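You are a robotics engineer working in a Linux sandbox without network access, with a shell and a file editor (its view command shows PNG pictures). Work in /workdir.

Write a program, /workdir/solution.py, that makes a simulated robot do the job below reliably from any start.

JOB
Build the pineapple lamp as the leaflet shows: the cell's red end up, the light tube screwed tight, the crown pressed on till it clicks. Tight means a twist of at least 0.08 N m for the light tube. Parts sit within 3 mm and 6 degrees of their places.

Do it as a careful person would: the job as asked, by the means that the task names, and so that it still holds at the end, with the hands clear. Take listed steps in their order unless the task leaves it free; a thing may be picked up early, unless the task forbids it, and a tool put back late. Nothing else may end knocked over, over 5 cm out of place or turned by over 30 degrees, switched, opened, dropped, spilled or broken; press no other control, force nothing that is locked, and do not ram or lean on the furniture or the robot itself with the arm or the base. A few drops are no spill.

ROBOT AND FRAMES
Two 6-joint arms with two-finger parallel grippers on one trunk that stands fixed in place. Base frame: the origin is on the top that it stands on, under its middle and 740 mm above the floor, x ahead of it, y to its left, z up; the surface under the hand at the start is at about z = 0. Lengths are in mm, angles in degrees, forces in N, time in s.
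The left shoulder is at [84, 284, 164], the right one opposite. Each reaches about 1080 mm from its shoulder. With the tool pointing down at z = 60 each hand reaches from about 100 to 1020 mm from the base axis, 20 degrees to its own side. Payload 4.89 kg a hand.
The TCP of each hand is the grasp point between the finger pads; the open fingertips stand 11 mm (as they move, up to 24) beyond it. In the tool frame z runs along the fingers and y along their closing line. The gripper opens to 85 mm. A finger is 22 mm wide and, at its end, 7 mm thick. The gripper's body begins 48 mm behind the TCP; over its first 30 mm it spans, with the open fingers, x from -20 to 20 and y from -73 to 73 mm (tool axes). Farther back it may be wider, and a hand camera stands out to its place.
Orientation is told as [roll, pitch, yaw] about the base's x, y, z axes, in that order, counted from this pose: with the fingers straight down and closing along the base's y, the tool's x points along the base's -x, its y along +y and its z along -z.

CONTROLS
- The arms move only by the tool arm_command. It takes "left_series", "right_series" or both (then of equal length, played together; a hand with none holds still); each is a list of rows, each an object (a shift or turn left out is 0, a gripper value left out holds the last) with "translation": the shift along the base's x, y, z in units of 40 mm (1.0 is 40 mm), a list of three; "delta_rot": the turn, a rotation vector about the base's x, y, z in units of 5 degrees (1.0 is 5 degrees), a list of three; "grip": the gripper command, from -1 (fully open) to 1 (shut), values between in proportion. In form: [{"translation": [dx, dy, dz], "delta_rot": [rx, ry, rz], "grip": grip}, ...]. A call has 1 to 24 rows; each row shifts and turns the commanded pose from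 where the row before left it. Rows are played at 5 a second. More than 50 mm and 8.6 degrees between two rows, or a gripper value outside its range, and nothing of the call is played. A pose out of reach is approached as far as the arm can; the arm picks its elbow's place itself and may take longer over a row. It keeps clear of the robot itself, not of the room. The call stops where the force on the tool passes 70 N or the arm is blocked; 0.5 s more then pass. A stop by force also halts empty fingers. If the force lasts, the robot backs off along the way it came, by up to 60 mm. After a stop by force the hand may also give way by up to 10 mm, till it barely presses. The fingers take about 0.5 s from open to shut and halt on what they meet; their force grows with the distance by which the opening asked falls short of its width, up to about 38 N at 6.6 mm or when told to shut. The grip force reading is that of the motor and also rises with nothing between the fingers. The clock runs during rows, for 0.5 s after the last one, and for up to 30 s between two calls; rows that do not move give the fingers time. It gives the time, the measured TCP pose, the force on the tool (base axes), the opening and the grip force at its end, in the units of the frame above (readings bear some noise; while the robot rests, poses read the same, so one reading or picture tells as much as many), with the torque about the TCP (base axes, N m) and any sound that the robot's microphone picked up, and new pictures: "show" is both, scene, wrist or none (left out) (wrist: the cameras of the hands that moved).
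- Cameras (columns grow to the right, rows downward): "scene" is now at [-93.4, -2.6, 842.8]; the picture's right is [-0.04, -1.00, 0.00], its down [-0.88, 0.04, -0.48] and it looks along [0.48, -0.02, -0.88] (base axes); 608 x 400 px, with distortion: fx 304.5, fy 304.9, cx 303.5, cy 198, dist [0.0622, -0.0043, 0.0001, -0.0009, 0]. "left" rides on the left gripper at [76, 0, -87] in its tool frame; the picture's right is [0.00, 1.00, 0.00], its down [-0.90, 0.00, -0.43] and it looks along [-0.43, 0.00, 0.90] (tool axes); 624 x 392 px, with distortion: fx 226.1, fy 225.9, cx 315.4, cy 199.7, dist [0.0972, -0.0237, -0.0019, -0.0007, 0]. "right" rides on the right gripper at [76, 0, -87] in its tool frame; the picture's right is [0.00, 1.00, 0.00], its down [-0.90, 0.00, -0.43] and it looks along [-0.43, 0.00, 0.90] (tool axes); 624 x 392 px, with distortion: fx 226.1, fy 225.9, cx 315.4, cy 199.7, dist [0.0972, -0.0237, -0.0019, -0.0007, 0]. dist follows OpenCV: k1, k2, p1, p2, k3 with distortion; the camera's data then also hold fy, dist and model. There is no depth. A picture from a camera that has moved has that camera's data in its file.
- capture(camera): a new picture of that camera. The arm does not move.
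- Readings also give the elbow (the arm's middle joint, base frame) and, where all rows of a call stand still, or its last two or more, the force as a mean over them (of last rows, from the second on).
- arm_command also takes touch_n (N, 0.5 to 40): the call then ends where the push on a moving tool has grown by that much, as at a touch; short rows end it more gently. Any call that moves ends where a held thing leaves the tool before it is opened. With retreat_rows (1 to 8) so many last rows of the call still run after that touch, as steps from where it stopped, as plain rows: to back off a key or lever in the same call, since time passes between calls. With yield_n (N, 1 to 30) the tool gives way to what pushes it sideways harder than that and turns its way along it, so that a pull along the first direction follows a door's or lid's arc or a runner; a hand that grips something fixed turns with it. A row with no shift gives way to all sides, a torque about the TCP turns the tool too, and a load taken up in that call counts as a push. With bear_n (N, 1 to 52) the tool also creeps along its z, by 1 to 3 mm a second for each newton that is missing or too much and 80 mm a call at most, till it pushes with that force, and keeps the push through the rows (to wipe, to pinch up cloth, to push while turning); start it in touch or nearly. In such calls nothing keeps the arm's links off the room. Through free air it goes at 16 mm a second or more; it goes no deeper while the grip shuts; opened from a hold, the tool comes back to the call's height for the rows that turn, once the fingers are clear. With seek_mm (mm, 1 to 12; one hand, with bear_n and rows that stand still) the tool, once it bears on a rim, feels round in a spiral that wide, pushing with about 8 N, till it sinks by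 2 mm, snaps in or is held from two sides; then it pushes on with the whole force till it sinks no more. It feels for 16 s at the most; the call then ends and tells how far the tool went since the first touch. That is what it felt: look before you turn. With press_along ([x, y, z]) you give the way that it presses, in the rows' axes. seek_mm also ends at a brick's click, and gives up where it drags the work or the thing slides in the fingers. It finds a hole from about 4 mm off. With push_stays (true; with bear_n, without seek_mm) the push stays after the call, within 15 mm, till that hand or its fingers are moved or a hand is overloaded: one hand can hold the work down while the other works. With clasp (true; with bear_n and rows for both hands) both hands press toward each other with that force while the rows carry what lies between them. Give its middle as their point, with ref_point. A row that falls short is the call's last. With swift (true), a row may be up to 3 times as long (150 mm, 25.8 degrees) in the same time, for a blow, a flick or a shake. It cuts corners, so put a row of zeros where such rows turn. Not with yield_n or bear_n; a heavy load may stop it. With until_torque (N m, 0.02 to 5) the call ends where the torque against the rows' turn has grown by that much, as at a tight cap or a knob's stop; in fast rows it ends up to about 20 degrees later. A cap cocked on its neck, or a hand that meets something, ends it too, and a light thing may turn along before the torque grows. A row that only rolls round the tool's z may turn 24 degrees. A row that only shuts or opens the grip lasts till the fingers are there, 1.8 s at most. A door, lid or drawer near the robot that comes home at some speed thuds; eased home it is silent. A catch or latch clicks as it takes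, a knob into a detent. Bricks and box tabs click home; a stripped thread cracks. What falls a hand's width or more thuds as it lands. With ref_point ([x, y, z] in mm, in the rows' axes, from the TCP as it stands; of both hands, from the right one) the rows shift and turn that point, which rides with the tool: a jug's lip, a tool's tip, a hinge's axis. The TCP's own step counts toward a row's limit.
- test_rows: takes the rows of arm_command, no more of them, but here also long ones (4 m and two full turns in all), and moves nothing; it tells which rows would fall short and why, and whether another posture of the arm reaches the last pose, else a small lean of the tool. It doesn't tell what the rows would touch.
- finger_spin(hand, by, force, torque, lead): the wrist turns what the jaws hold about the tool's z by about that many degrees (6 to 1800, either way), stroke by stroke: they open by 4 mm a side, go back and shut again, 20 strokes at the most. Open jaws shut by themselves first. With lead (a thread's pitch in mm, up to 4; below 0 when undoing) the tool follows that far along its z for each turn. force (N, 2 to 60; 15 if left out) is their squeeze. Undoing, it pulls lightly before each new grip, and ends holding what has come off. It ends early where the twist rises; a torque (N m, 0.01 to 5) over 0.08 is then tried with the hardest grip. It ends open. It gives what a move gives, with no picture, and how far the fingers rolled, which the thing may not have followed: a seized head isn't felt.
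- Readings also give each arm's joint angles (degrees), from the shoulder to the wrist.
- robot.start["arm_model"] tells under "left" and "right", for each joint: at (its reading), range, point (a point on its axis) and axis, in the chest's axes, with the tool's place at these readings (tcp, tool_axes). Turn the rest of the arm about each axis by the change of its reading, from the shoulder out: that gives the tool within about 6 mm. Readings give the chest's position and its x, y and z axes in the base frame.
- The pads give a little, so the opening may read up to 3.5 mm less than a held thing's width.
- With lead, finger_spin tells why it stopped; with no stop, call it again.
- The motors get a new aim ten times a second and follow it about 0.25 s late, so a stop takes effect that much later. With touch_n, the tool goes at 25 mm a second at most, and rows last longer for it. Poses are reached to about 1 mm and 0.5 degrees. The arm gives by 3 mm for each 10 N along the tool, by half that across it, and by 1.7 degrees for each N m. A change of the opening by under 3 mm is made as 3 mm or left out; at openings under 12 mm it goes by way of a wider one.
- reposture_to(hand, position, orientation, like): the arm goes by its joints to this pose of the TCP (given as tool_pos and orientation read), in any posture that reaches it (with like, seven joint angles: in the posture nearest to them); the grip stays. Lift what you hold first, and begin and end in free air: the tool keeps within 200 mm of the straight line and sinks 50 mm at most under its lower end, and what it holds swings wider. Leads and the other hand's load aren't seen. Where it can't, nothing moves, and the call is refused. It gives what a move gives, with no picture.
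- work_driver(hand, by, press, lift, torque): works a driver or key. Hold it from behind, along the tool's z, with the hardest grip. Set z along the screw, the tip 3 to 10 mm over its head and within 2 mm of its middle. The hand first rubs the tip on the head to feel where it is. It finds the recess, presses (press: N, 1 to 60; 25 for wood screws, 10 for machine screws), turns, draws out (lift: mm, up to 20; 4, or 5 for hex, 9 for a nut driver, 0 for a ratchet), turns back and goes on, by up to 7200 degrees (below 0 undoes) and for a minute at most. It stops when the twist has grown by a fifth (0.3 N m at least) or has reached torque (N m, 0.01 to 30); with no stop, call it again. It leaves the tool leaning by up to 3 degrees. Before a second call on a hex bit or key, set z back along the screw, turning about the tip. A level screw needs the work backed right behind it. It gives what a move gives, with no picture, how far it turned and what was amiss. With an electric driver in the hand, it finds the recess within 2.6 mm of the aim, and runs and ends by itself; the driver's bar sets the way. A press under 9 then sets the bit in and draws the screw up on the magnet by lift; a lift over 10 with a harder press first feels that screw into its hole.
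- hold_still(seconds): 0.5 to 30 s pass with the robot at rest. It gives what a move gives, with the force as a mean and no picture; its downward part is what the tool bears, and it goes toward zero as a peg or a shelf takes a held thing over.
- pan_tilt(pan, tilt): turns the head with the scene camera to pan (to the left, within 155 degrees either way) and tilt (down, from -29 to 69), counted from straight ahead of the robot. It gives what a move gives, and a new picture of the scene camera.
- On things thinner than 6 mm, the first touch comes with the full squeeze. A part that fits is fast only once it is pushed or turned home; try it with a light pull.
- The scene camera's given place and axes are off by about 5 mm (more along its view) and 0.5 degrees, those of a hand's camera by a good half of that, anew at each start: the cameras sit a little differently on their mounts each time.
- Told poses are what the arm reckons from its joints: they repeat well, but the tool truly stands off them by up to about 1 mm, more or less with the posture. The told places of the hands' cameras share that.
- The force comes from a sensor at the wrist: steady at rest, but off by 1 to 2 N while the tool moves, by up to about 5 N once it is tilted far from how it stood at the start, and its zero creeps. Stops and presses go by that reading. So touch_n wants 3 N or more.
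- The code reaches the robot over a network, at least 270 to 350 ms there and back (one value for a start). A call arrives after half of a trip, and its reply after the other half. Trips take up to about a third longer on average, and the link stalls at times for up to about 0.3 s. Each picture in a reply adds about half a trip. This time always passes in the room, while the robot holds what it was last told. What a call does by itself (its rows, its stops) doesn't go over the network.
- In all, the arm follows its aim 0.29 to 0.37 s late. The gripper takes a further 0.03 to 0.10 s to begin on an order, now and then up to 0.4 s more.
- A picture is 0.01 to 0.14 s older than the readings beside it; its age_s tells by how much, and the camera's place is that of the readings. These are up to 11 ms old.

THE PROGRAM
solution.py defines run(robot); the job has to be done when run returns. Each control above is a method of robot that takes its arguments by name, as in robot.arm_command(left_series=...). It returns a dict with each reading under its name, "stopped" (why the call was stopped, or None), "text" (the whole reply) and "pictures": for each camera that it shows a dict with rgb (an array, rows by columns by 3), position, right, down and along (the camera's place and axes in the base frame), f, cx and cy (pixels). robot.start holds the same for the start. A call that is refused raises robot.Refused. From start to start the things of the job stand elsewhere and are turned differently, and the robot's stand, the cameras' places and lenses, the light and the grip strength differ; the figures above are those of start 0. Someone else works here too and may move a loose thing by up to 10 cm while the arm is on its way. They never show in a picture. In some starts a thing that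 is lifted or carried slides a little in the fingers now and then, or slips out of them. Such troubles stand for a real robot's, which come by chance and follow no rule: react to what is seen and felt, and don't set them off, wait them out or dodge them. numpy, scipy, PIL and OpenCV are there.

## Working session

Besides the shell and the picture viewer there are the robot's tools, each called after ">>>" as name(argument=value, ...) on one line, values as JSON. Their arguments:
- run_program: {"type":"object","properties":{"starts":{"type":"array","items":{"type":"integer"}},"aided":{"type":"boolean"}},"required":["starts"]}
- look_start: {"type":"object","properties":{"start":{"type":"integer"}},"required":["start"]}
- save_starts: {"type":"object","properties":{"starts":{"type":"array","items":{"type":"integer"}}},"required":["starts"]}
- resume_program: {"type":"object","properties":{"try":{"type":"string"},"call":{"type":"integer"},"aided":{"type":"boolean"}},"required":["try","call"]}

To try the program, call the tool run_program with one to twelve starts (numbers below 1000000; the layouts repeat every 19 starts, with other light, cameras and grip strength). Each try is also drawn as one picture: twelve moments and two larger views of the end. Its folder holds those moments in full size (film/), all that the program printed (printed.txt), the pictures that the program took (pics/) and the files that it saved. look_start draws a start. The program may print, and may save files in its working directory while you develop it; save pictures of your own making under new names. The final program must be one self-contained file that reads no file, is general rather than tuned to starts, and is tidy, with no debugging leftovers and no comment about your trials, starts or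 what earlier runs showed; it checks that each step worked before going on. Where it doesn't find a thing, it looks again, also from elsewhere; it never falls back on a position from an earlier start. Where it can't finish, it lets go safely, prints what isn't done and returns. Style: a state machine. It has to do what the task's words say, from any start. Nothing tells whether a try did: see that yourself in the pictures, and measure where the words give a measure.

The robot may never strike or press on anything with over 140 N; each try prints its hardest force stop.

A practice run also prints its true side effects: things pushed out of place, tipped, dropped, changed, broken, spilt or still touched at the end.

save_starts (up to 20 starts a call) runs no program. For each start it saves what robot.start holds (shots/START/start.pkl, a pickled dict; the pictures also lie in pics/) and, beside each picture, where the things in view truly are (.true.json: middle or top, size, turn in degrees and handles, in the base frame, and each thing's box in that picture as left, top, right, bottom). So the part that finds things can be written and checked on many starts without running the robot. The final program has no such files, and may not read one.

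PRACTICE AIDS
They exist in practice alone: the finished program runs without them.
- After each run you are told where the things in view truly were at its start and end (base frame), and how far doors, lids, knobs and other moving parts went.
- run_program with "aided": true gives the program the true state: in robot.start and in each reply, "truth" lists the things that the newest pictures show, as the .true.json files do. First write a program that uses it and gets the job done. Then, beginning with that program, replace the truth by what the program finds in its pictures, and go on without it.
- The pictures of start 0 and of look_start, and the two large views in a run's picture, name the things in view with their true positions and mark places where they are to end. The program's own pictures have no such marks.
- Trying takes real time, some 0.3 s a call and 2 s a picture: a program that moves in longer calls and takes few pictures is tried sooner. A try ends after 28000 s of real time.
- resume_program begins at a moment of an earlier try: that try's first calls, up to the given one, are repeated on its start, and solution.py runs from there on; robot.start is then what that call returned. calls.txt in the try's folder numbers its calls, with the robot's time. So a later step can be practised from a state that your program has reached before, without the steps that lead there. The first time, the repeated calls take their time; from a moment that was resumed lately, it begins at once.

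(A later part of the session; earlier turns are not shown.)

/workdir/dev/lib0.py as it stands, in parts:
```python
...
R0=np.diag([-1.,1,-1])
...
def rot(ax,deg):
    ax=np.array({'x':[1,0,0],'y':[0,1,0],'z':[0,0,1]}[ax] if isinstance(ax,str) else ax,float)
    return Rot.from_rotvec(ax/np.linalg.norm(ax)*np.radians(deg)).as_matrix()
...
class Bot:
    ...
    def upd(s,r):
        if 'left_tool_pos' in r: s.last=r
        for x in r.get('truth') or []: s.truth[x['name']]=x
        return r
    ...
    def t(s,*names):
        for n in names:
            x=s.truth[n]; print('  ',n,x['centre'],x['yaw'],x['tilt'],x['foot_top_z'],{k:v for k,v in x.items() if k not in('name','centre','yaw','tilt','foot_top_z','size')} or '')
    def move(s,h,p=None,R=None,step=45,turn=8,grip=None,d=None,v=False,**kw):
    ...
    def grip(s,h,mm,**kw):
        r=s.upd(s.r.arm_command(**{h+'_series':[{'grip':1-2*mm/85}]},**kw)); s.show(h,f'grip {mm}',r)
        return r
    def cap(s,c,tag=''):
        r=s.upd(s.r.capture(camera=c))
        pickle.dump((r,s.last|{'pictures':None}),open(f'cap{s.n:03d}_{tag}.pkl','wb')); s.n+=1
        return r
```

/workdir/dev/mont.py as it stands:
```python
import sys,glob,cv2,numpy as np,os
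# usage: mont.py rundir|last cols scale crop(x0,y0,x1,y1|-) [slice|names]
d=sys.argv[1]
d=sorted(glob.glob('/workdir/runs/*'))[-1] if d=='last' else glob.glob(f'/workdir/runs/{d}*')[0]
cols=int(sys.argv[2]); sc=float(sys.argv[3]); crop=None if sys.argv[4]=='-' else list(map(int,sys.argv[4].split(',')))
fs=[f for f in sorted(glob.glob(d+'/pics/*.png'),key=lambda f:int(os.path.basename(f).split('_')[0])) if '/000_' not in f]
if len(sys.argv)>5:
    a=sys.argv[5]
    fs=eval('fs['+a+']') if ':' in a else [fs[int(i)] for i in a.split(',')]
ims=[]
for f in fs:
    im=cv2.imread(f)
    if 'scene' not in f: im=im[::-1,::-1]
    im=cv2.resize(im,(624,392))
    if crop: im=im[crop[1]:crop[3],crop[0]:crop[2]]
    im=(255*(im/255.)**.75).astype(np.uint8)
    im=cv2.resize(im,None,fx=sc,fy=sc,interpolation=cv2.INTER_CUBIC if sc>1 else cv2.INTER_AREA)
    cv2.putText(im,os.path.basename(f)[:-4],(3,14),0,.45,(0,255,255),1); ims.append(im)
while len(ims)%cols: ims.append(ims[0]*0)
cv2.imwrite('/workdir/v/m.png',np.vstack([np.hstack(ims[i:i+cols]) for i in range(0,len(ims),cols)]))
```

View /workdir/v/m.png

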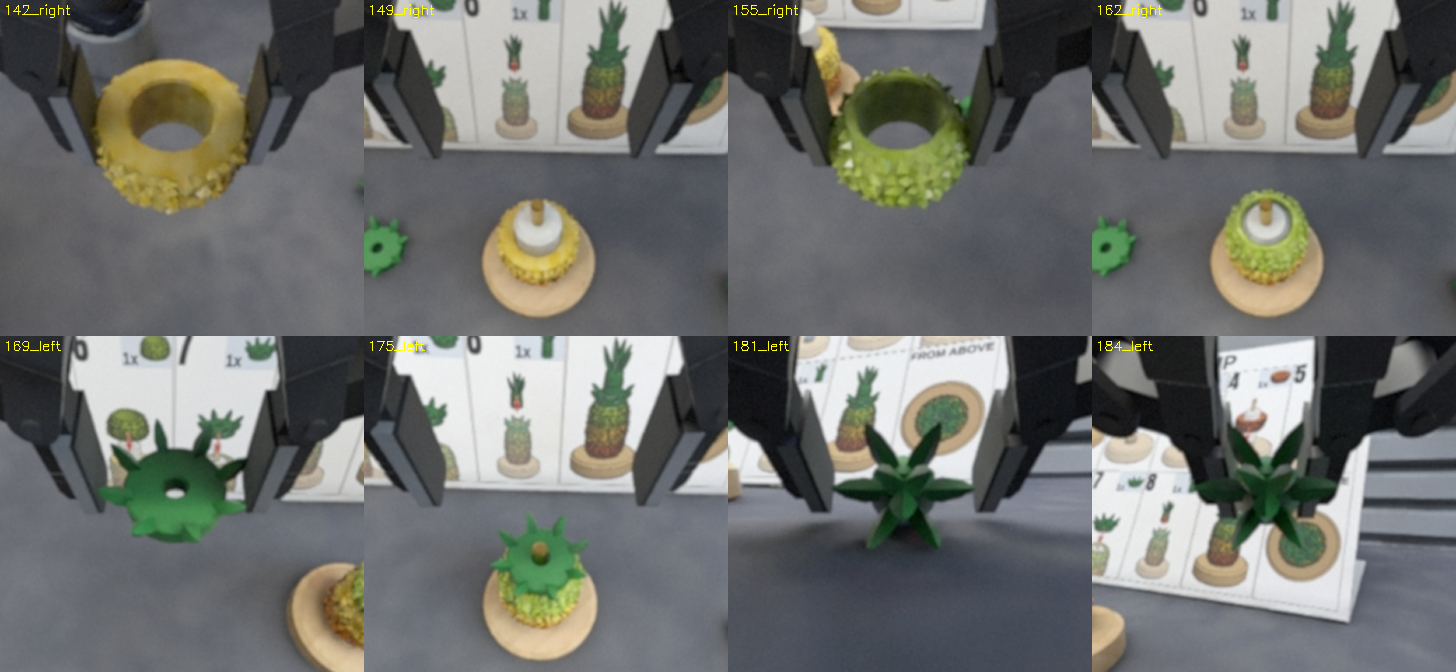

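```bash
cd /workdir; cat dev/lib0.py > solution.py; cat >> solution.py <<'EOF'
def run(robot):
    b=Bot(robot); h='left'
    f=np.array([386,132,0.])
    c=np.array([344,-40,15.]); ah=rot('z',-161)@[1,0,0]; a=ah*np.cos(np.radians(6))+Z*np.sin(np.radians(6))
    R=rot('z',19)@rot('y',-45)@R0
    bottom=c-30*a
    up=np.cross(np.cross(a,Z),a); up/=np.linalg.norm(up)
    B=bottom+a*3+up*6
    p=B-R@[-11,0,24.2]*1 if (R@[-1,0,0])[2]>0 else B-R@[11,0,24.2]
    print('corners',p+R@[11,0,24.2],p+R@[-11,0,24.2])
    b.move(h,p+Z*20,R); b.move(h,p,step=5,touch_n=5); b.grip(h,0)
    b.move(h,p+Z*170); b.cap(h); b.t('leaf crown')
EOF
python3 - <<'EOF'
exec(open('/workdir/dev/lib0.py').read())
R=rot('z',19)@rot('y',-45)@R0
print(R[:,2], rot('z',-161)@[1,0,0])
EOF
cat >> solution.py <<'EOF'
    Q=rot('z',0)@rot(np.cross(a,Z),84)
    p2=f+Q@(p-bottom)
    b.move(h,[300,132,200],Q@R); b.move(h,p2+Z*160); b.cap(h); b.t('leaf crown')
    b.move('right',[380,-30,130],rot('z',90)@rot('y',-50)@R0)
    b.move(h,p2+Z*122); b.cap(h); b.cap('right'); b.t('leaf crown')
    b.move(h,p2+Z*100,step=2,touch_n=4); b.cap(h); b.cap('right'); b.t('leaf crown')
    for i in range(12):
        r=b.move(h,d=-Z*1.2,v=True)
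        if 'click' in r['text']: break
    b.cap(h); b.cap('right'); b.t('leaf crown')
    b.grip(h,32); b.cap('right')
EOF
```

```text
[ 0.67  0.23 -0.71] [-0.95 -0.33  0.  ]
```

>>> resume_program(try="runs/010_start0", call=139, aided=true)

```text
start 0: the program ran to its end; ended at 282 s after 31 calls; force stops 0; side effects: none; picture: runs/011_start0/film.png
truly, at the start (base frame, mm): lamp foot middle [384.0, 133.0, 17.0], turned -9.0 degrees; lamp cell middle [388.0, -114.0, 25.0], turned 85.0 degrees; orange crystal ring middle [405.0, -186.0, 12.0], turned -75.0 degrees; yellow crystal ring middle [205.0, -203.0, 12.0], turned 139.0 degrees; green crystal ring middle [196.0, 42.0, 12.0], turned 53.0 degrees; leaf collar middle [400.0, 272.0, 10.0], turned -31.0 degrees; light tube middle [255.0, 195.0, 15.0], turned 60.0 degrees; leaf crown middle [344.0, -40.0, 15.0], turned -71.0 degrees; leaflet middle [603.0, 151.0, 133.0], turned -92.0 degrees; sealed bead pot middle [700.0, -360.0, 39.0], turned -90.0 degrees; sealed bead pot middle [710.0, 510.0, 39.0], turned -90.0 degrees; sealed bead pot middle [690.0, 600.0, 39.0], turned -90.0 degrees
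truly, at the end (base frame, mm): lamp foot middle [387.0, 132.0, 17.0], turned -47.0 degrees; orange crystal ring middle [388.0, 132.0, 36.0], turned -72.0 degrees; yellow crystal ring middle [202.0, -202.0, 12.0], turned 133.0 degrees; green crystal ring middle [196.0, 42.0, 12.0], turned 53.0 degrees; leaf collar middle [387.0, 131.0, 106.0], turned -23.0 degrees; light tube middle [387.0, 132.0, 71.0], turned -133.0 degrees; leaf crown middle [387.0, 132.0, 137.0], turned -65.0 degrees; leaflet middle [603.0, 151.0, 133.0], turned -92.0 degrees
corners [355.27 -36.12   2.59] [369.98 -31.05  18.14]
move [346.45 -39.16  27.48] [346.5, -39.0, 27.4] [0.3, -45.0, 18.8] F [1.0, 0.5, -0.8] T [-0.07, 0.06, 0.02] o 55.5 0.1  246.7
grip 0 [346.4, -38.9, 27.3] [0.3, -44.9, 18.8] F [1.0, 0.2, -0.5] T [-0.05, 0.07, 0.02] o 24.1 38.2  248.1
   leaf crown [344.0, -40.0, 185.0] -70.0 84 [164.0, 206.0] 
   leaf crown [386.0, 132.0, 188.0] -65.0 1 [158.0, 219.0] 
   leaf crown [385.0, 132.0, 151.0] -65.0 1 [121.0, 181.0] 
move [397.99 136.13 128.73] [398.2, 136.4, 137.4] [0.1, 39.3, 18.8] F [-0.8, 0.0, 1.3] T [0.02, -0.1, 0.02] o 23.7 37.2 {'stopped': 'stopped in row 9 (left hand): the force on the tool changed by as much as was asked; the c'} 263.6
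   leaf crown [386.0, 132.0, 138.0] -65.0 1 [108.0, 168.0] 
move [398.2 136.4 136.2] [398.3, 136.4, 137.2] [0.1, 39.4, 18.7] F [-1.0, 0.6, 3.7] T [-0.05, -0.07, 0.08] o 23.7 38.1  265.7
move [398.2 136.4 135. ] [398.6, 136.4, 137.1] [0.0, 39.6, 18.7] F [-1.3, 0.3, 6.8] T [-0.09, 0.03, 0.06] o 23.7 37.9  266.8
move [398.2 136.4 133.8] [398.4, 136.4, 137.0] [0.0, 39.6, 18.7] F [-0.6, 0.3, 10.4] T [-0.08, -0.01, 0.07] o 23.7 37.9  267.9
move [398.2 136.4 132.6] [399.0, 136.4, 136.7] [0.0, 39.7, 18.7] F [-2.1, 0.4, 13.6] T [-0.11, 0.11, 0.07] o 23.7 37.4  269.1
move [398.2 136.4 131.4] [399.1, 136.3, 136.6] [0.0, 39.7, 18.7] F [-1.4, 0.0, 16.5] T [-0.08, 0.14, 0.04] o 23.7 37.8  270.2
move [398.2 136.4 130.2] [398.8, 136.1, 135.9] [-0.1, 40.0, 18.7] F [-2.6, 0.0, 21.0] T [-0.15, 0.26, 0.04] o 23.7 38.1 {'heard': 'snap'} 271.3
move [398.2 136.4 129. ] [398.8, 136.4, 135.8] [-0.3, 40.1, 18.6] F [-2.8, -2.2, 23.3] T [-0.22, 0.3, 0.04] o 23.7 37.7  272.5
move [398.2 136.4 127.8] [398.9, 136.2, 135.8] [-0.1, 40.1, 18.7] F [-3.0, -0.1, 26.8] T [-0.17, 0.33, 0.03] o 23.7 38.1  273.6
move [398.2 136.4 126.6] [398.9, 136.4, 135.8] [-0.3, 40.2, 18.5] F [-4.3, -1.8, 30.5] T [-0.26, 0.49, 0.03] o 23.7 37.9  274.7
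move [398.2 136.4 125.4] [399.1, 136.3, 135.8] [-0.2, 40.1, 18.6] F [-4.1, -0.2, 33.1] T [-0.21, 0.51, 0.0] o 23.7 38.1  275.8
move [398.2 136.4 124.2] [399.2, 136.2, 135.7] [-0.1, 40.2, 18.7] F [-5.6, 0.5, 39.9] T [-0.18, 0.52, 0.0] o 23.7 37.8  276.9
move [398.2 136.4 123. ] [399.4, 136.4, 135.6] [-0.1, 40.3, 18.7] F [-6.4, 0.6, 43.5] T [-0.18, 0.53, 0.0] o 23.7 37.6  278.1
   leaf crown [387.0, 132.0, 137.0] -65.0 0 [107.0, 166.0] 
grip 32 [399.3, 136.4, 135.7] [-0.2, 40.3, 18.6] F [-1.0, -0.1, 0.0] T [0.05, -0.11, 0.01] o 32.6 0.0  281.3
```

```bash
cd /workdir; python3 dev/mont.py last 4 1.4 182,40,442,280; d=$(ls -d runs/* | tail -1); head -9 $d/printed.txt; sed -n 150,156p $d/calls.txt
```

```text
corners [355.27 -36.12   2.59] [369.98 -31.05  18.14]
move [346.45 -39.16  27.48] [346.5, -39.0, 27.4] [0.3, -45.0, 18.8] F [1.0, 0.5, -0.8] T [-0.07, 0.06, 0.02] o 55.5 0.1  246.7
grip 0 [346.4, -38.9, 27.3] [0.3, -44.9, 18.8] F [1.0, 0.2, -0.5] T [-0.05, 0.07, 0.02] o 24.1 38.2  248.1
   leaf crown [344.0, -40.0, 185.0] -70.0 84 [164.0, 206.0] 
   leaf crown [386.0, 132.0, 188.0] -65.0 1 [158.0, 219.0] 
   leaf crown [385.0, 132.0, 151.0] -65.0 1 [121.0, 181.0] 
move [397.99 136.13 128.73] [398.2, 136.4, 137.4] [0.1, 39.3, 18.8] F [-0.8, 0.0, 1.3] T [0.02, -0.1, 0.02] o 23.7 37.2 {'stopped': 'stopped in row 9 (left hand): the force on the tool changed by as much as was asked; the c'} 263.6
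   leaf crown [386.0, 132.0, 138.0] -65.0 1 [108.0, 168.0] 
move [398.2 136.4 136.2] [398.3, 136.4, 137.2] [0.1, 39.4, 18.7] F [-1.0, 0.6, 3.7] T [-0.05, -0.07, 0.08] o 23.7 38.1  265.7
150 260.4 s capture
151 260.9 s capture
152 263.6 s arm_command
153 263.9 s capture
154 264.4 s capture
155 265.7 s arm_command
156 266.8 s arm_command
```

View /workdir/v/m.png

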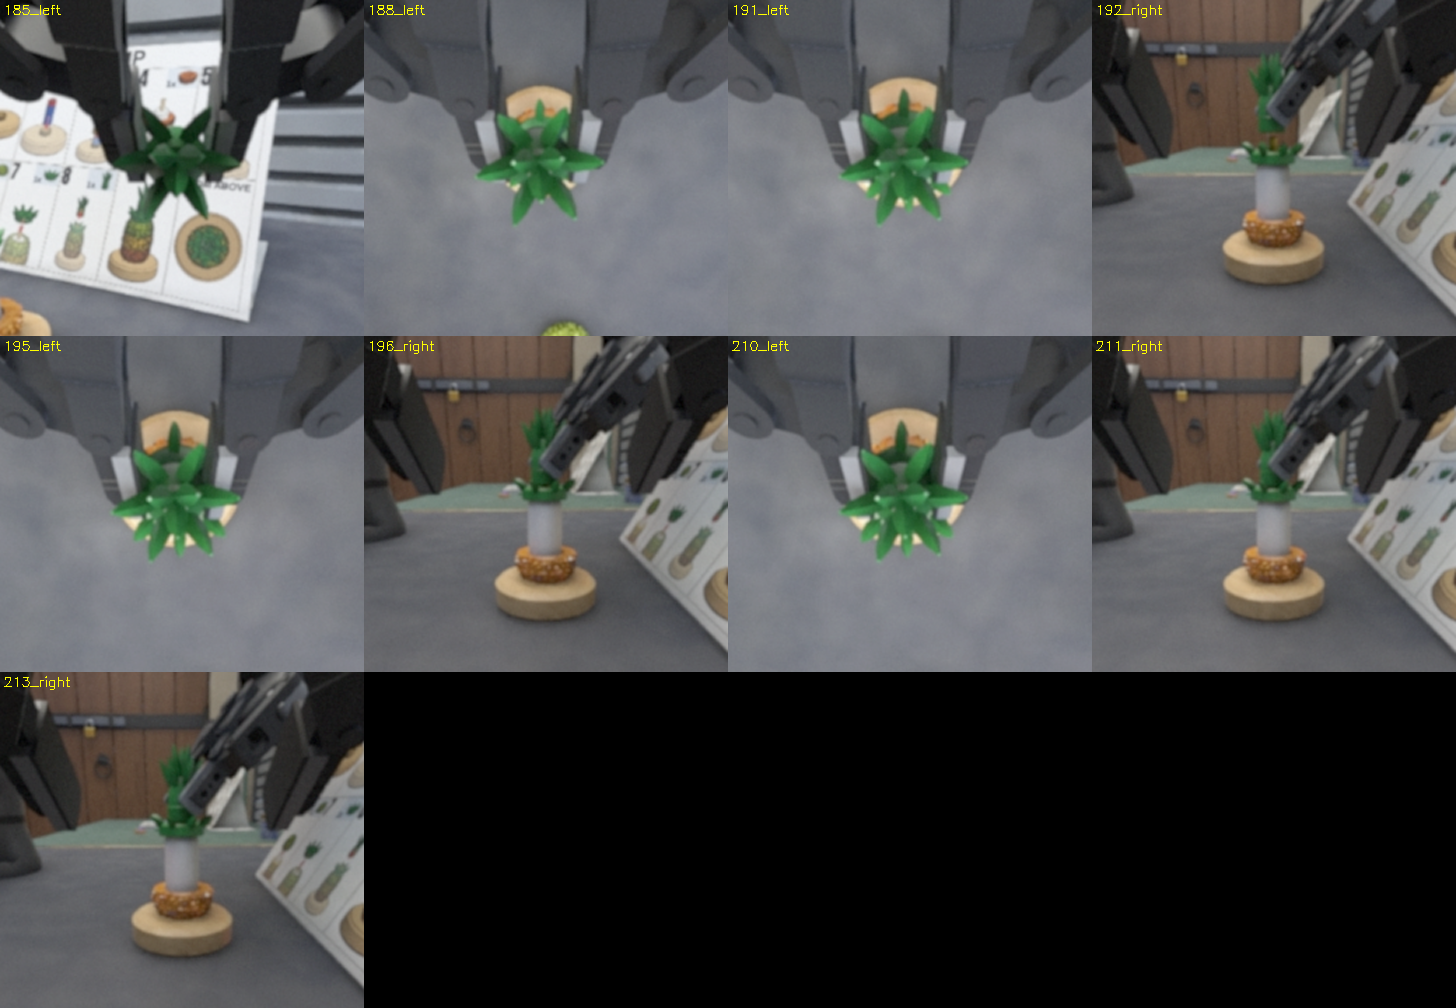

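```bash
cd /workdir; cat > dev/rect.py <<'EOF'
import numpy as np,cv2,json
def load(f):
    c=json.load(open(f.replace('.png','.json'))); c['bgr']=cv2.imread(f); return c
def proj(c,P):
    A=np.array([c['right'],c['down'],c['along']]); q=(P-np.array(c['position']))@A.T
    x,y=q[...,0]/q[...,2],q[...,1]/q[...,2]; k1,k2,p1,p2,k3=c['dist']; r=x*x+y*y; s=1+k1*r+k2*r*r
    return np.stack([c['f']*(x*s+2*p1*x*y+p2*(r+2*x*x))+c['cx'],c['fy']*(y*s+p1*(r+2*y*y)+2*p2*x*y)+c['cy']],-1)
def rect(f,o,u,v,ur,vr,s=2,g=20,gamma=.55):
    c=load(f); U,V=np.meshgrid(np.arange(ur[0],ur[1],1/s),np.arange(vr[1],vr[0],-1/s))
    m=proj(c,np.array(o)+U[...,None]*np.array(u)+V[...,None]*np.array(v)).astype(np.float32)
    im=cv2.remap(c['bgr'],m[...,0],m[...,1],cv2.INTER_CUBIC); im=(255*(im/255.)**gamma).astype(np.uint8)
    for a in range(-1000,1000,g):
        x=int((a-ur[0])*s); y=int((vr[1]-a)*s)
        cv2.putText(im,str(a),(x-8,10),0,.3,(0,255,255)); cv2.putText(im,str(a),(0,y+3),0,.3,(0,255,255))
        for b in range(-1000,1000,g): cv2.circle(im,(x,int((vr[1]-b)*s)),1,(0,0,255),-1)
    return im
EOF
python3 - <<'EOF'
import sys; sys.path.insert(0,'dev')
from rect import *
import pickle
d='runs/004_start0/pics/'
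a=[rect(d+n+'_left.png',[400,-150,120],[-1,0,0],[0,0,1],r,(-40,220)) for n,r in(('044',(-90,90)),('050',(-90,90)),('060',(-60,120)))]
a.append(rect(d+'067_left.png',[0,0,0],[-1,0,0],[0,0,1],(-110,130),(-40,220)))
cv2.imwrite('v/m.png',np.hstack(a))
for s in (0,5,10,18):
    st=pickle.load(open(f'shots/{s}/start.pkl','rb')); print([st['arm_model'][h]['point'][0] for h in('left','right')],st['pictures']['left']['dist'],st['pictures']['left']['cx'],[np.round(st['pictures'][h]['position']-st[h+'_tool_pos'],1) for h in('left','right')])
EOF
```

```text
[[60.0, 420.0, 0.0], [60.0, -420.0, 0.0]] [ 0.0972 -0.0237 -0.0019 -0.0007  0.    ] 315.4 [array([-77.1,  -1.5,  87.3]), array([-76.6,   0.1,  87.1])]
[[60.0, 420.0, 0.0], [60.0, -420.0, 0.0]] [ 0.0972 -0.0237 -0.0019 -0.0007  0.    ] 315.4 [array([-77.3,  -1.5,  87.1]), array([-76.8,  -0.2,  87.1])]
[[60.0, 420.0, 0.0], [60.0, -420.0, 0.0]] [ 0.0972 -0.0237 -0.0019 -0.0007  0.    ] 315.4 [array([-77.3,  -1.3,  87.2]), array([-76.6,   0.1,  87.2])]
[[60.0, 420.0, 0.0], [60.0, -420.0, 0.0]] [ 0.0972 -0.0237 -0.0019 -0.0007  0.    ] 315.4 [array([-77.1,  -1.5,  87.5]), array([-76.4,   0.2,  87.5])]
```

View /workdir/v/m.png

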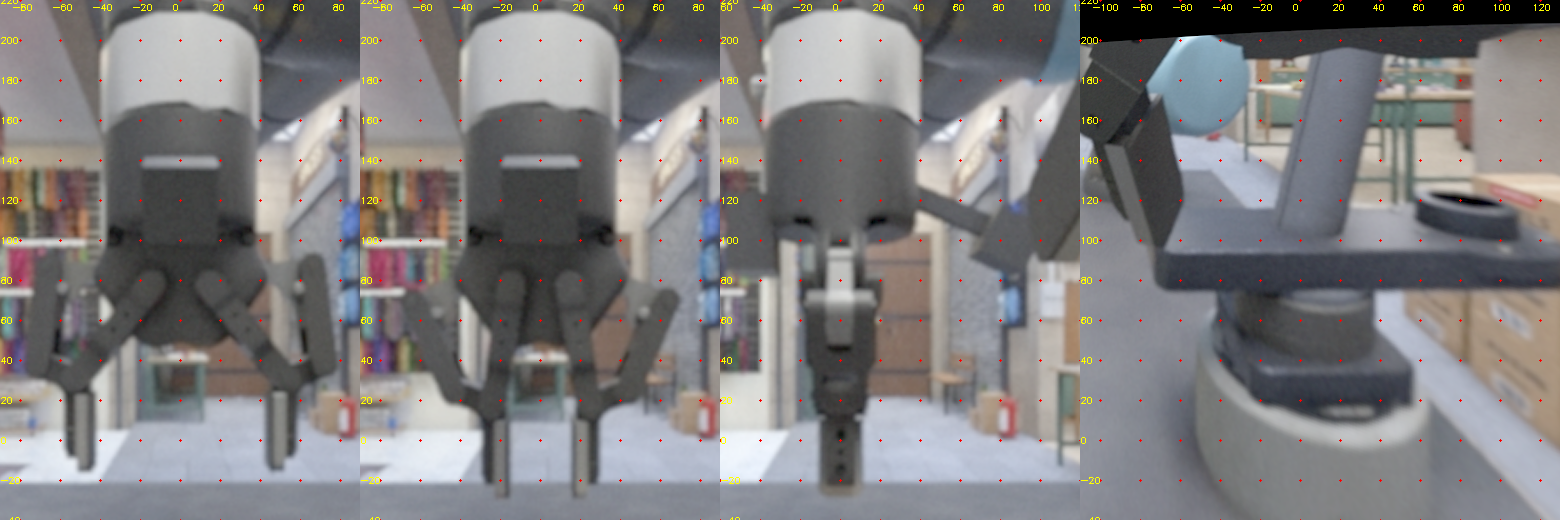

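```bash
cd /workdir; cat > dev/kin0.py <<'EOF'
def frames(S):
    S=np.atleast_2d(S); return Rot.from_euler('yz',S[:,[4,3]],degrees=True).as_matrix()@R0
def dot(a,b): return (a*b).sum(-1)
def solve(S,hand):
    S=np.atleast_2d(S); R=frames(S); m=np.array([1,-1 if hand=='left' else 1,1.])
    tz,tx=R[:,:,2]*m,R[:,:,0]*m; b=np.array([60,-420,164.]); w3=S[:,:3]*m-242*tz; d=w3-b
    rho=np.hypot(d[:,0],d[:,1]); q1=np.arctan2(d[:,1],d[:,0])-np.arcsin(np.minimum(1,134/rho))
    u=np.stack([np.cos(q1),np.sin(q1),0*q1],1); v=np.cross(Z,u)
    q5=np.arccos(np.clip(dot(tz,v),-.9999,.9999)); n=(tz-v*np.cos(q5)[:,None])/np.sin(q5)[:,None]; w=np.cross(n,v)
    w2=w3-100*w; r,z=dot(w2-b,u),w2[:,2]-164
    q3=np.arccos(np.clip((r*r+z*z-425**2-392**2)/(2*425*392),-1,1)); q2=np.arctan2(r,z)-np.arctan2(392*np.sin(q3),425+392*np.cos(q3))
    q4=q2+q3-np.arctan2(-w[:,2],dot(w,u)); q6=np.arctan2(dot(np.cross(-w,tx),tz),dot(-w,tx))
    el=b+7*v+425*(np.sin(q2)[:,None]*u+np.cos(q2)[:,None]*Z)
    ua=(el-b-7*v)/425; w1=w2-127*v; fa=(w1-el)/392; B=b+0*v; p=S[:,:3]*m; ty=np.cross(tz,tx)
    caps={'base':(B-Z*100,B+Z*20,60),'sh':(B+38*v,B+158*v,60),'ua':(B+138*v,B+138*v+400*ua,50),'el':(el+20*v,el+140*v,55),'fa':(el+10*fa,el+390*fa,38),
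      'w1':(w1-20*v,w1+120*v,40),'w2':(w2-10*w,w2+110*w,40),'w3':(w3-20*tz,w3+100*tz,40),'body':(p-142*tz,p-100*tz,38),'cam':(p+82*tx-99*tz,p+82*tx-100*tz,22),
      'kn':(p-70*tz-55*ty,p-70*tz+55*ty,20),'kn2':(p-40*tz-55*ty,p-40*tz+55*ty,18),'tip':(p-46*ty+2*tz,p+46*ty+2*tz,11)}
    return np.degrees(np.stack([q1,q2,q3,q4,q5,q6],1)),{k:(a*m,c*m,r) for k,(a,c,r) in caps.items()}
def segd(P,a,b):
    d=b-a; t=np.clip(dot(P-a,d)/dot(d,d),0,1); return np.linalg.norm(P-a-t[...,None]*d,axis=-1)
def capd(A,B):
    P=A[0]+np.linspace(0,1,13)[:,None,None]*(A[1]-A[0]); return segd(P,B[0],B[1]).min(0)-A[2]-B[2]
MAST={'post':(np.array([-8,0,100.]),np.array([-160,0,800.]),20),'plate':(np.array([45,0,90.]),np.array([-100,0,90.]),25),'disc':(np.array([-10,0,0.]),np.array([-10,0,30.]),50)}
def pairs(S,hand,other):
    q,c=solve(S,hand); o=solve(other,'left' if hand=='right' else 'right')[1]; out={}
    for a in ('ua','el','fa','w1','w2','w3','body','cam','kn','kn2','tip'):
        if a not in('ua','el','fa'):
            for b in ('base','sh','ua'): out[a,b]=capd(c[a],c[b])
        if a in('body','cam','kn','kn2','tip'): out[a,'fa']=capd(c[a],c['fa'])
        if a=='cam': out[a,'w1']=capd(c[a],c['w1'])
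        for b in MAST: out[a,b]=capd(c[a],MAST[b])
        for b in ('base','sh','ua','el'): out[a,'o'+b]=capd(c[a],o[b])
        out[a,'table']=np.minimum(c[a][0][:,2],c[a][1][:,2])-c[a][2]+100
    return q,out
EOF
cat dev/lib0.py dev/kin0.py > solution.py; cat >> solution.py <<'EOF'
def run(robot):
    b=Bot(robot); h='left'; rng=np.random.default_rng(0)
    P=np.array([350,-830,380,-70,0.])
    b.move('right',[480,-400,380]); b.move('right',P[:3],frames(P)[0],v=True)
    b.move(h,[350,830,380],rot('z',70)@R0,v=True)
    for pan,tilt in((0,65),(60,40),(-60,40),(130,40),(-130,40),(0,25)): b.upd(robot.pan_tilt(pan=pan,tilt=tilt))
    H=np.array([260,60,200,0,0.]); b.move(h,[450,400,380]); b.move(h,[350,100,380]); b.move(h,H[:3],R0)
    print(b.last['left_joint angles'],solve(H,h)[0])
    data=[]
    lo=np.array([-170,-95,5,-66,15,-172]); hi=np.array([170,112,163,273,165,172])
    while len(data)<700:
        T=rng.uniform([-120,-420,20,-200,-80],[450,450,260,200,60])
        if len(data)%2: T[:2]=rng.uniform([-100,-150],[120,250]); T[4]*=.5
        S=H+np.linspace(0,1,240)[:,None]*(T-H)
        q,o=pairs(S,h,P); m=np.min([v for k,v in o.items() if k!=('cam','w1')],0)
        ok=((q>lo)&(q<hi)).all(1); n=len(S) if ok.all() else np.argmin(ok)
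        if m[:n].min()>10: continue
        i1=np.argmax(m[:n]<-12) if m[:n].min()<-12 else np.argmin(m[:n]); i0=max(3,np.argmax(m<50))
        if i1-i0<5: continue
        t=np.r_[0,i0/3,2*i0/3,np.linspace(i0,i1,22)]/239; S=H+t[:,None]*(T-H); R=frames(S)
        rows=[{'translation':((S[i+1,:3]-S[i,:3])/40).tolist(),'delta_rot':(np.degrees(Rot.from_matrix(R[i+1]@R[i].T).as_rotvec())/5).tolist()} for i in range(24)]
        data.append((S,robot.test_rows(left_series=rows)['text']))
    pickle.dump(data,open('probe.pkl','wb'))
EOF
```

```text
(no output)
```

>>> run_program(starts=[0], aided=true)

```text
start 0: the program ran to its end; ended at 315 s after 712 calls; force stops 0; side effects: none; picture: runs/012_start0/film.png
truly, at the start (base frame, mm): lamp foot middle [384.0, 133.0, 17.0], turned -9.0 degrees; lamp cell middle [388.0, -114.0, 25.0], turned 85.0 degrees; orange crystal ring middle [405.0, -186.0, 12.0], turned -75.0 degrees; yellow crystal ring middle [205.0, -203.0, 12.0], turned 139.0 degrees; green crystal ring middle [196.0, 42.0, 12.0], turned 53.0 degrees; leaf collar middle [400.0, 272.0, 10.0], turned -31.0 degrees; light tube middle [255.0, 195.0, 15.0], turned 60.0 degrees; leaf crown middle [344.0, -40.0, 15.0], turned -71.0 degrees; leaflet middle [603.0, 151.0, 133.0], turned -92.0 degrees; sealed bead pot middle [700.0, -360.0, 39.0], turned -90.0 degrees; sealed bead pot middle [710.0, 510.0, 39.0], turned -90.0 degrees; sealed bead pot middle [690.0, 600.0, 39.0], turned -90.0 degrees
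truly, at the end (base frame, mm): lamp foot middle [384.0, 133.0, 17.0], turned -9.0 degrees; leaf collar middle [400.0, 272.0, 10.0], turned -31.0 degrees; leaflet middle [603.0, 151.0, 133.0], turned -92.0 degrees
move [ 350. -830.  380.] [350.9, -829.3, 379.8] [0.2, -0.1, -69.9] F [0.0, 0.4, -0.3] T [-0.06, 0.03, -0.01] o 85.1 0.0  6.0
move [350. 830. 380.] [349.4, 830.1, 380.0] [0.0, 0.2, 70.1] F [0.5, -0.3, 0.1] T [0.05, 0.06, 0.01] o 85.1 0.2  9.4
[42.0, -10.5, 0.0, 121.3, 110.8, 90.1, 42.1] [[ 41.96 -10.4  121.33 110.93  90.    41.96]]
```

```bash
cd /workdir; python3 dev/mont.py last 3 .8 -; cat > dev/ana0.py <<'EOF'
exec(open('dev/lib0.py').read()); exec(open('dev/kin0.py').read())
import re,collections,glob
D=pickle.load(open('runs/012_start0/probe.pkl','rb')); P=np.array([350,-830,380,-70,0.])
fail=collections.defaultdict(list); okmin={}; why=collections.Counter()
for S,t in D:
    q,o=pairs(S,'left',P); m=re.search(r'row (\d+)',t); n=int(m.group(1)) if m else 25
    why[re.search(r'\(row \d+: ([^;]*)',t).group(1) if m else t]+=1
    for k,v in o.items(): okmin[k]=min(okmin.get(k,1e9),v[:n].min())
    if m:
        k=min(o,key=lambda k:o[k][n]); fail[k].append(o[k][n])
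print(why)
for k,v in sorted(fail.items(),key=lambda x:x[0][::-1]): print(k,len(v),np.percentile(v,[0,10,50,90,100]).round(0),'okmin',round(okmin[k]))
EOF
python3 dev/ana0.py
```

```text
Counter({"the arm would meet the robot's body": 458, 'every row is in reach': 133, 'the arm would meet the other arm': 105, "the arm can't take that pose from this posture": 4})
('kn2', 'base') 1 [18. 18. 18. 18. 18.] okmin 20
('tip', 'base') 3 [15. 15. 15. 20. 21.] okmin 16
('w1', 'base') 29 [25. 29. 32. 34. 35.] okmin 28
('tip', 'disc') 1 [3. 3. 3. 3. 3.] okmin -3
('cam', 'obase') 1 [12. 12. 12. 12. 12.] okmin 15
('kn', 'obase') 1 [12. 12. 12. 12. 12.] okmin 21
('kn2', 'obase') 2 [19. 19. 19. 19. 19.] okmin 24
('tip', 'obase') 2 [18. 18. 18. 18. 18.] okmin 20
('body', 'osh') 3 [25. 26. 32. 41. 43.] okmin 24
('cam', 'osh') 2 [-3. -3. -2. -1. -1.] okmin -2
('kn', 'osh') 11 [-3.  6. 13. 17. 19.] okmin 0
('kn2', 'osh') 7 [ 5.  7. 26. 29. 31.] okmin 8
('tip', 'osh') 9 [ 4.  4. 12. 28. 31.] okmin 5
('w2', 'osh') 3 [16. 16. 18. 32. 35.] okmin 20
('w3', 'osh') 1 [18. 18. 18. 18. 18.] okmin 21
('cam', 'oua') 7 [-3. -1. 13. 25. 26.] okmin 0
('kn', 'oua') 8 [18. 18. 26. 33. 36.] okmin 19
('kn2', 'oua') 1 [28. 28. 28. 28. 28.] okmin 22
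('tip', 'oua') 2 [26. 27. 30. 33. 34.] okmin 28
('w1', 'oua') 1 [8. 8. 8. 8. 8.] okmin 12
('w2', 'oua') 19 [-10.  -9.  -1.  17.  40.] okmin -13
('w3', 'oua') 25 [-7. -6. -1. 27. 31.] okmin -7
('kn2', 'plate') 9 [-13. -10.  -5.   3.   3.] okmin -13
('tip', 'plate') 21 [-13. -11.  -6.   2.   7.] okmin -13
('body', 'post') 4 [-3.  1. 12. 15. 16.] okmin -2
('cam', 'post') 67 [-13.  -9.  -5.  -2.  -1.] okmin -13
('el', 'post') 4 [-15. -15. -14.  -7.  -4.] okmin -2
('fa', 'post') 3 [-3. -3. -2. -2. -2.] okmin 0
('kn', 'post') 23 [-8. -6. -1.  3.  4.] okmin -4
('kn2', 'post') 50 [0. 1. 3. 5. 8.] okmin -5
('tip', 'post') 32 [-10.  -6.   2.   5.  16.] okmin -11
('w2', 'post') 69 [-13.  -9.  -4.   2.  11.] okmin -14
('w3', 'post') 15 [-9. -6. -1.  1.  2.] okmin -8
('cam', 'sh') 50 [10. 12. 15. 20. 33.] okmin 13
('kn', 'sh') 15 [ 6.  7. 23. 27. 28.] okmin 8
('kn2', 'sh') 35 [ 4. 11. 21. 27. 29.] okmin 6
('tip', 'sh') 30 [-0.  4. 16. 27. 28.] okmin 1
('tip', 'ua') 1 [24. 24. 24. 24. 24.] okmin 28
```

View /workdir/v/m.png

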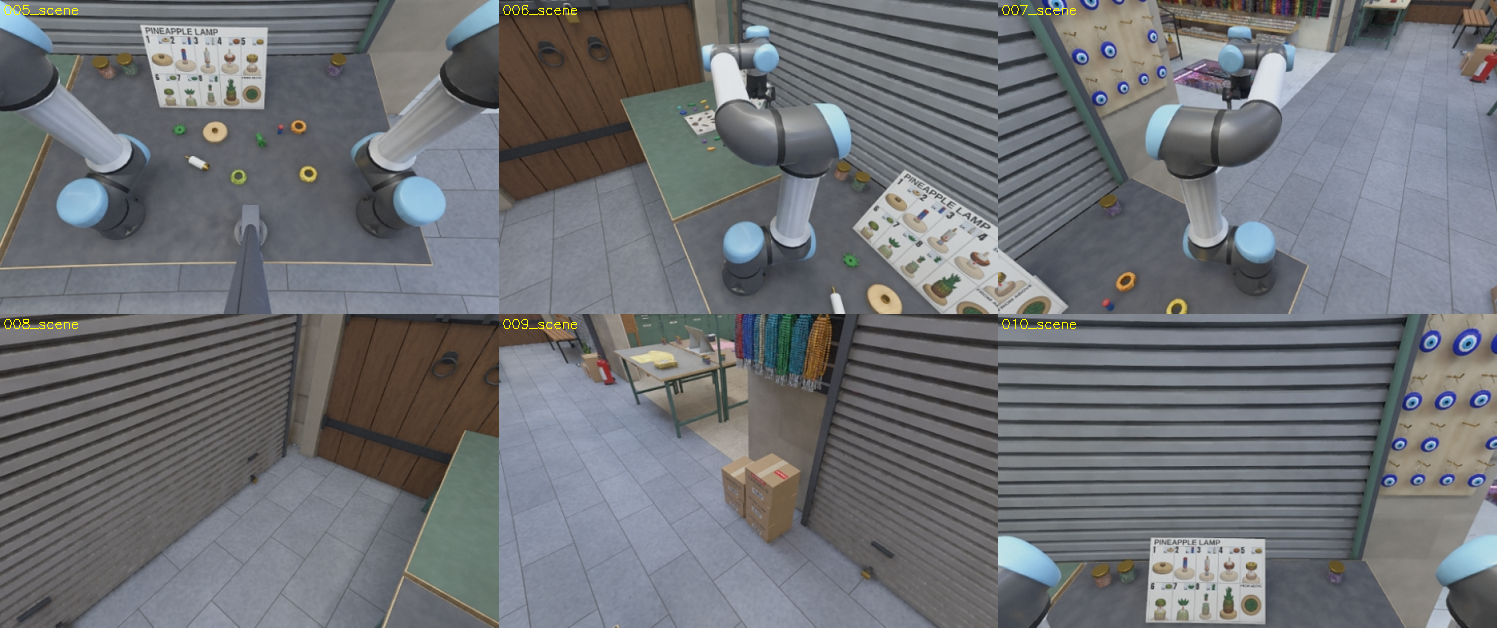

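```bash
cd /workdir; python3 - <<'EOF'
import sys; sys.path.insert(0,'dev')
from rect import *
d='runs/002_start0/pics/'
def dirs(y): a=np.radians(y); return [np.cos(a),np.sin(a),0],[np.sin(a),-np.cos(a),0]
a,b=dirs(-161); a=np.array(a)*np.cos(.105)+[0,0,np.sin(.105)]
ims=[rect(d+'056_left.png',np.array([344,-40,15])-30*a,b,a,(-28,28),(-8,100),6,5,.7)]
a,b=dirs(60)
ims.append(rect(d+'044_left.png',np.array([255,195,15])-47*np.array(a),b,a,(-22,22),(-8,100),6,5,.7))
a,b=dirs(-31)
c=np.vstack([rect(d+'032_left.png',[400,272,z],a,-np.array(b),(-36,36),(-20,34),6,5,.7) for z in (10,20)])
ims.append(c)
ims.append(rect('runs/011_start0/pics/192_right.png',[386,132,0],[1,0,0],[0,0,1],(-55,55),(-24,192),3,10,.7))
cv2.imwrite('v/m.png',np.hstack([i[:648] for i in ims]))
EOF
```

```text
(no output)
```

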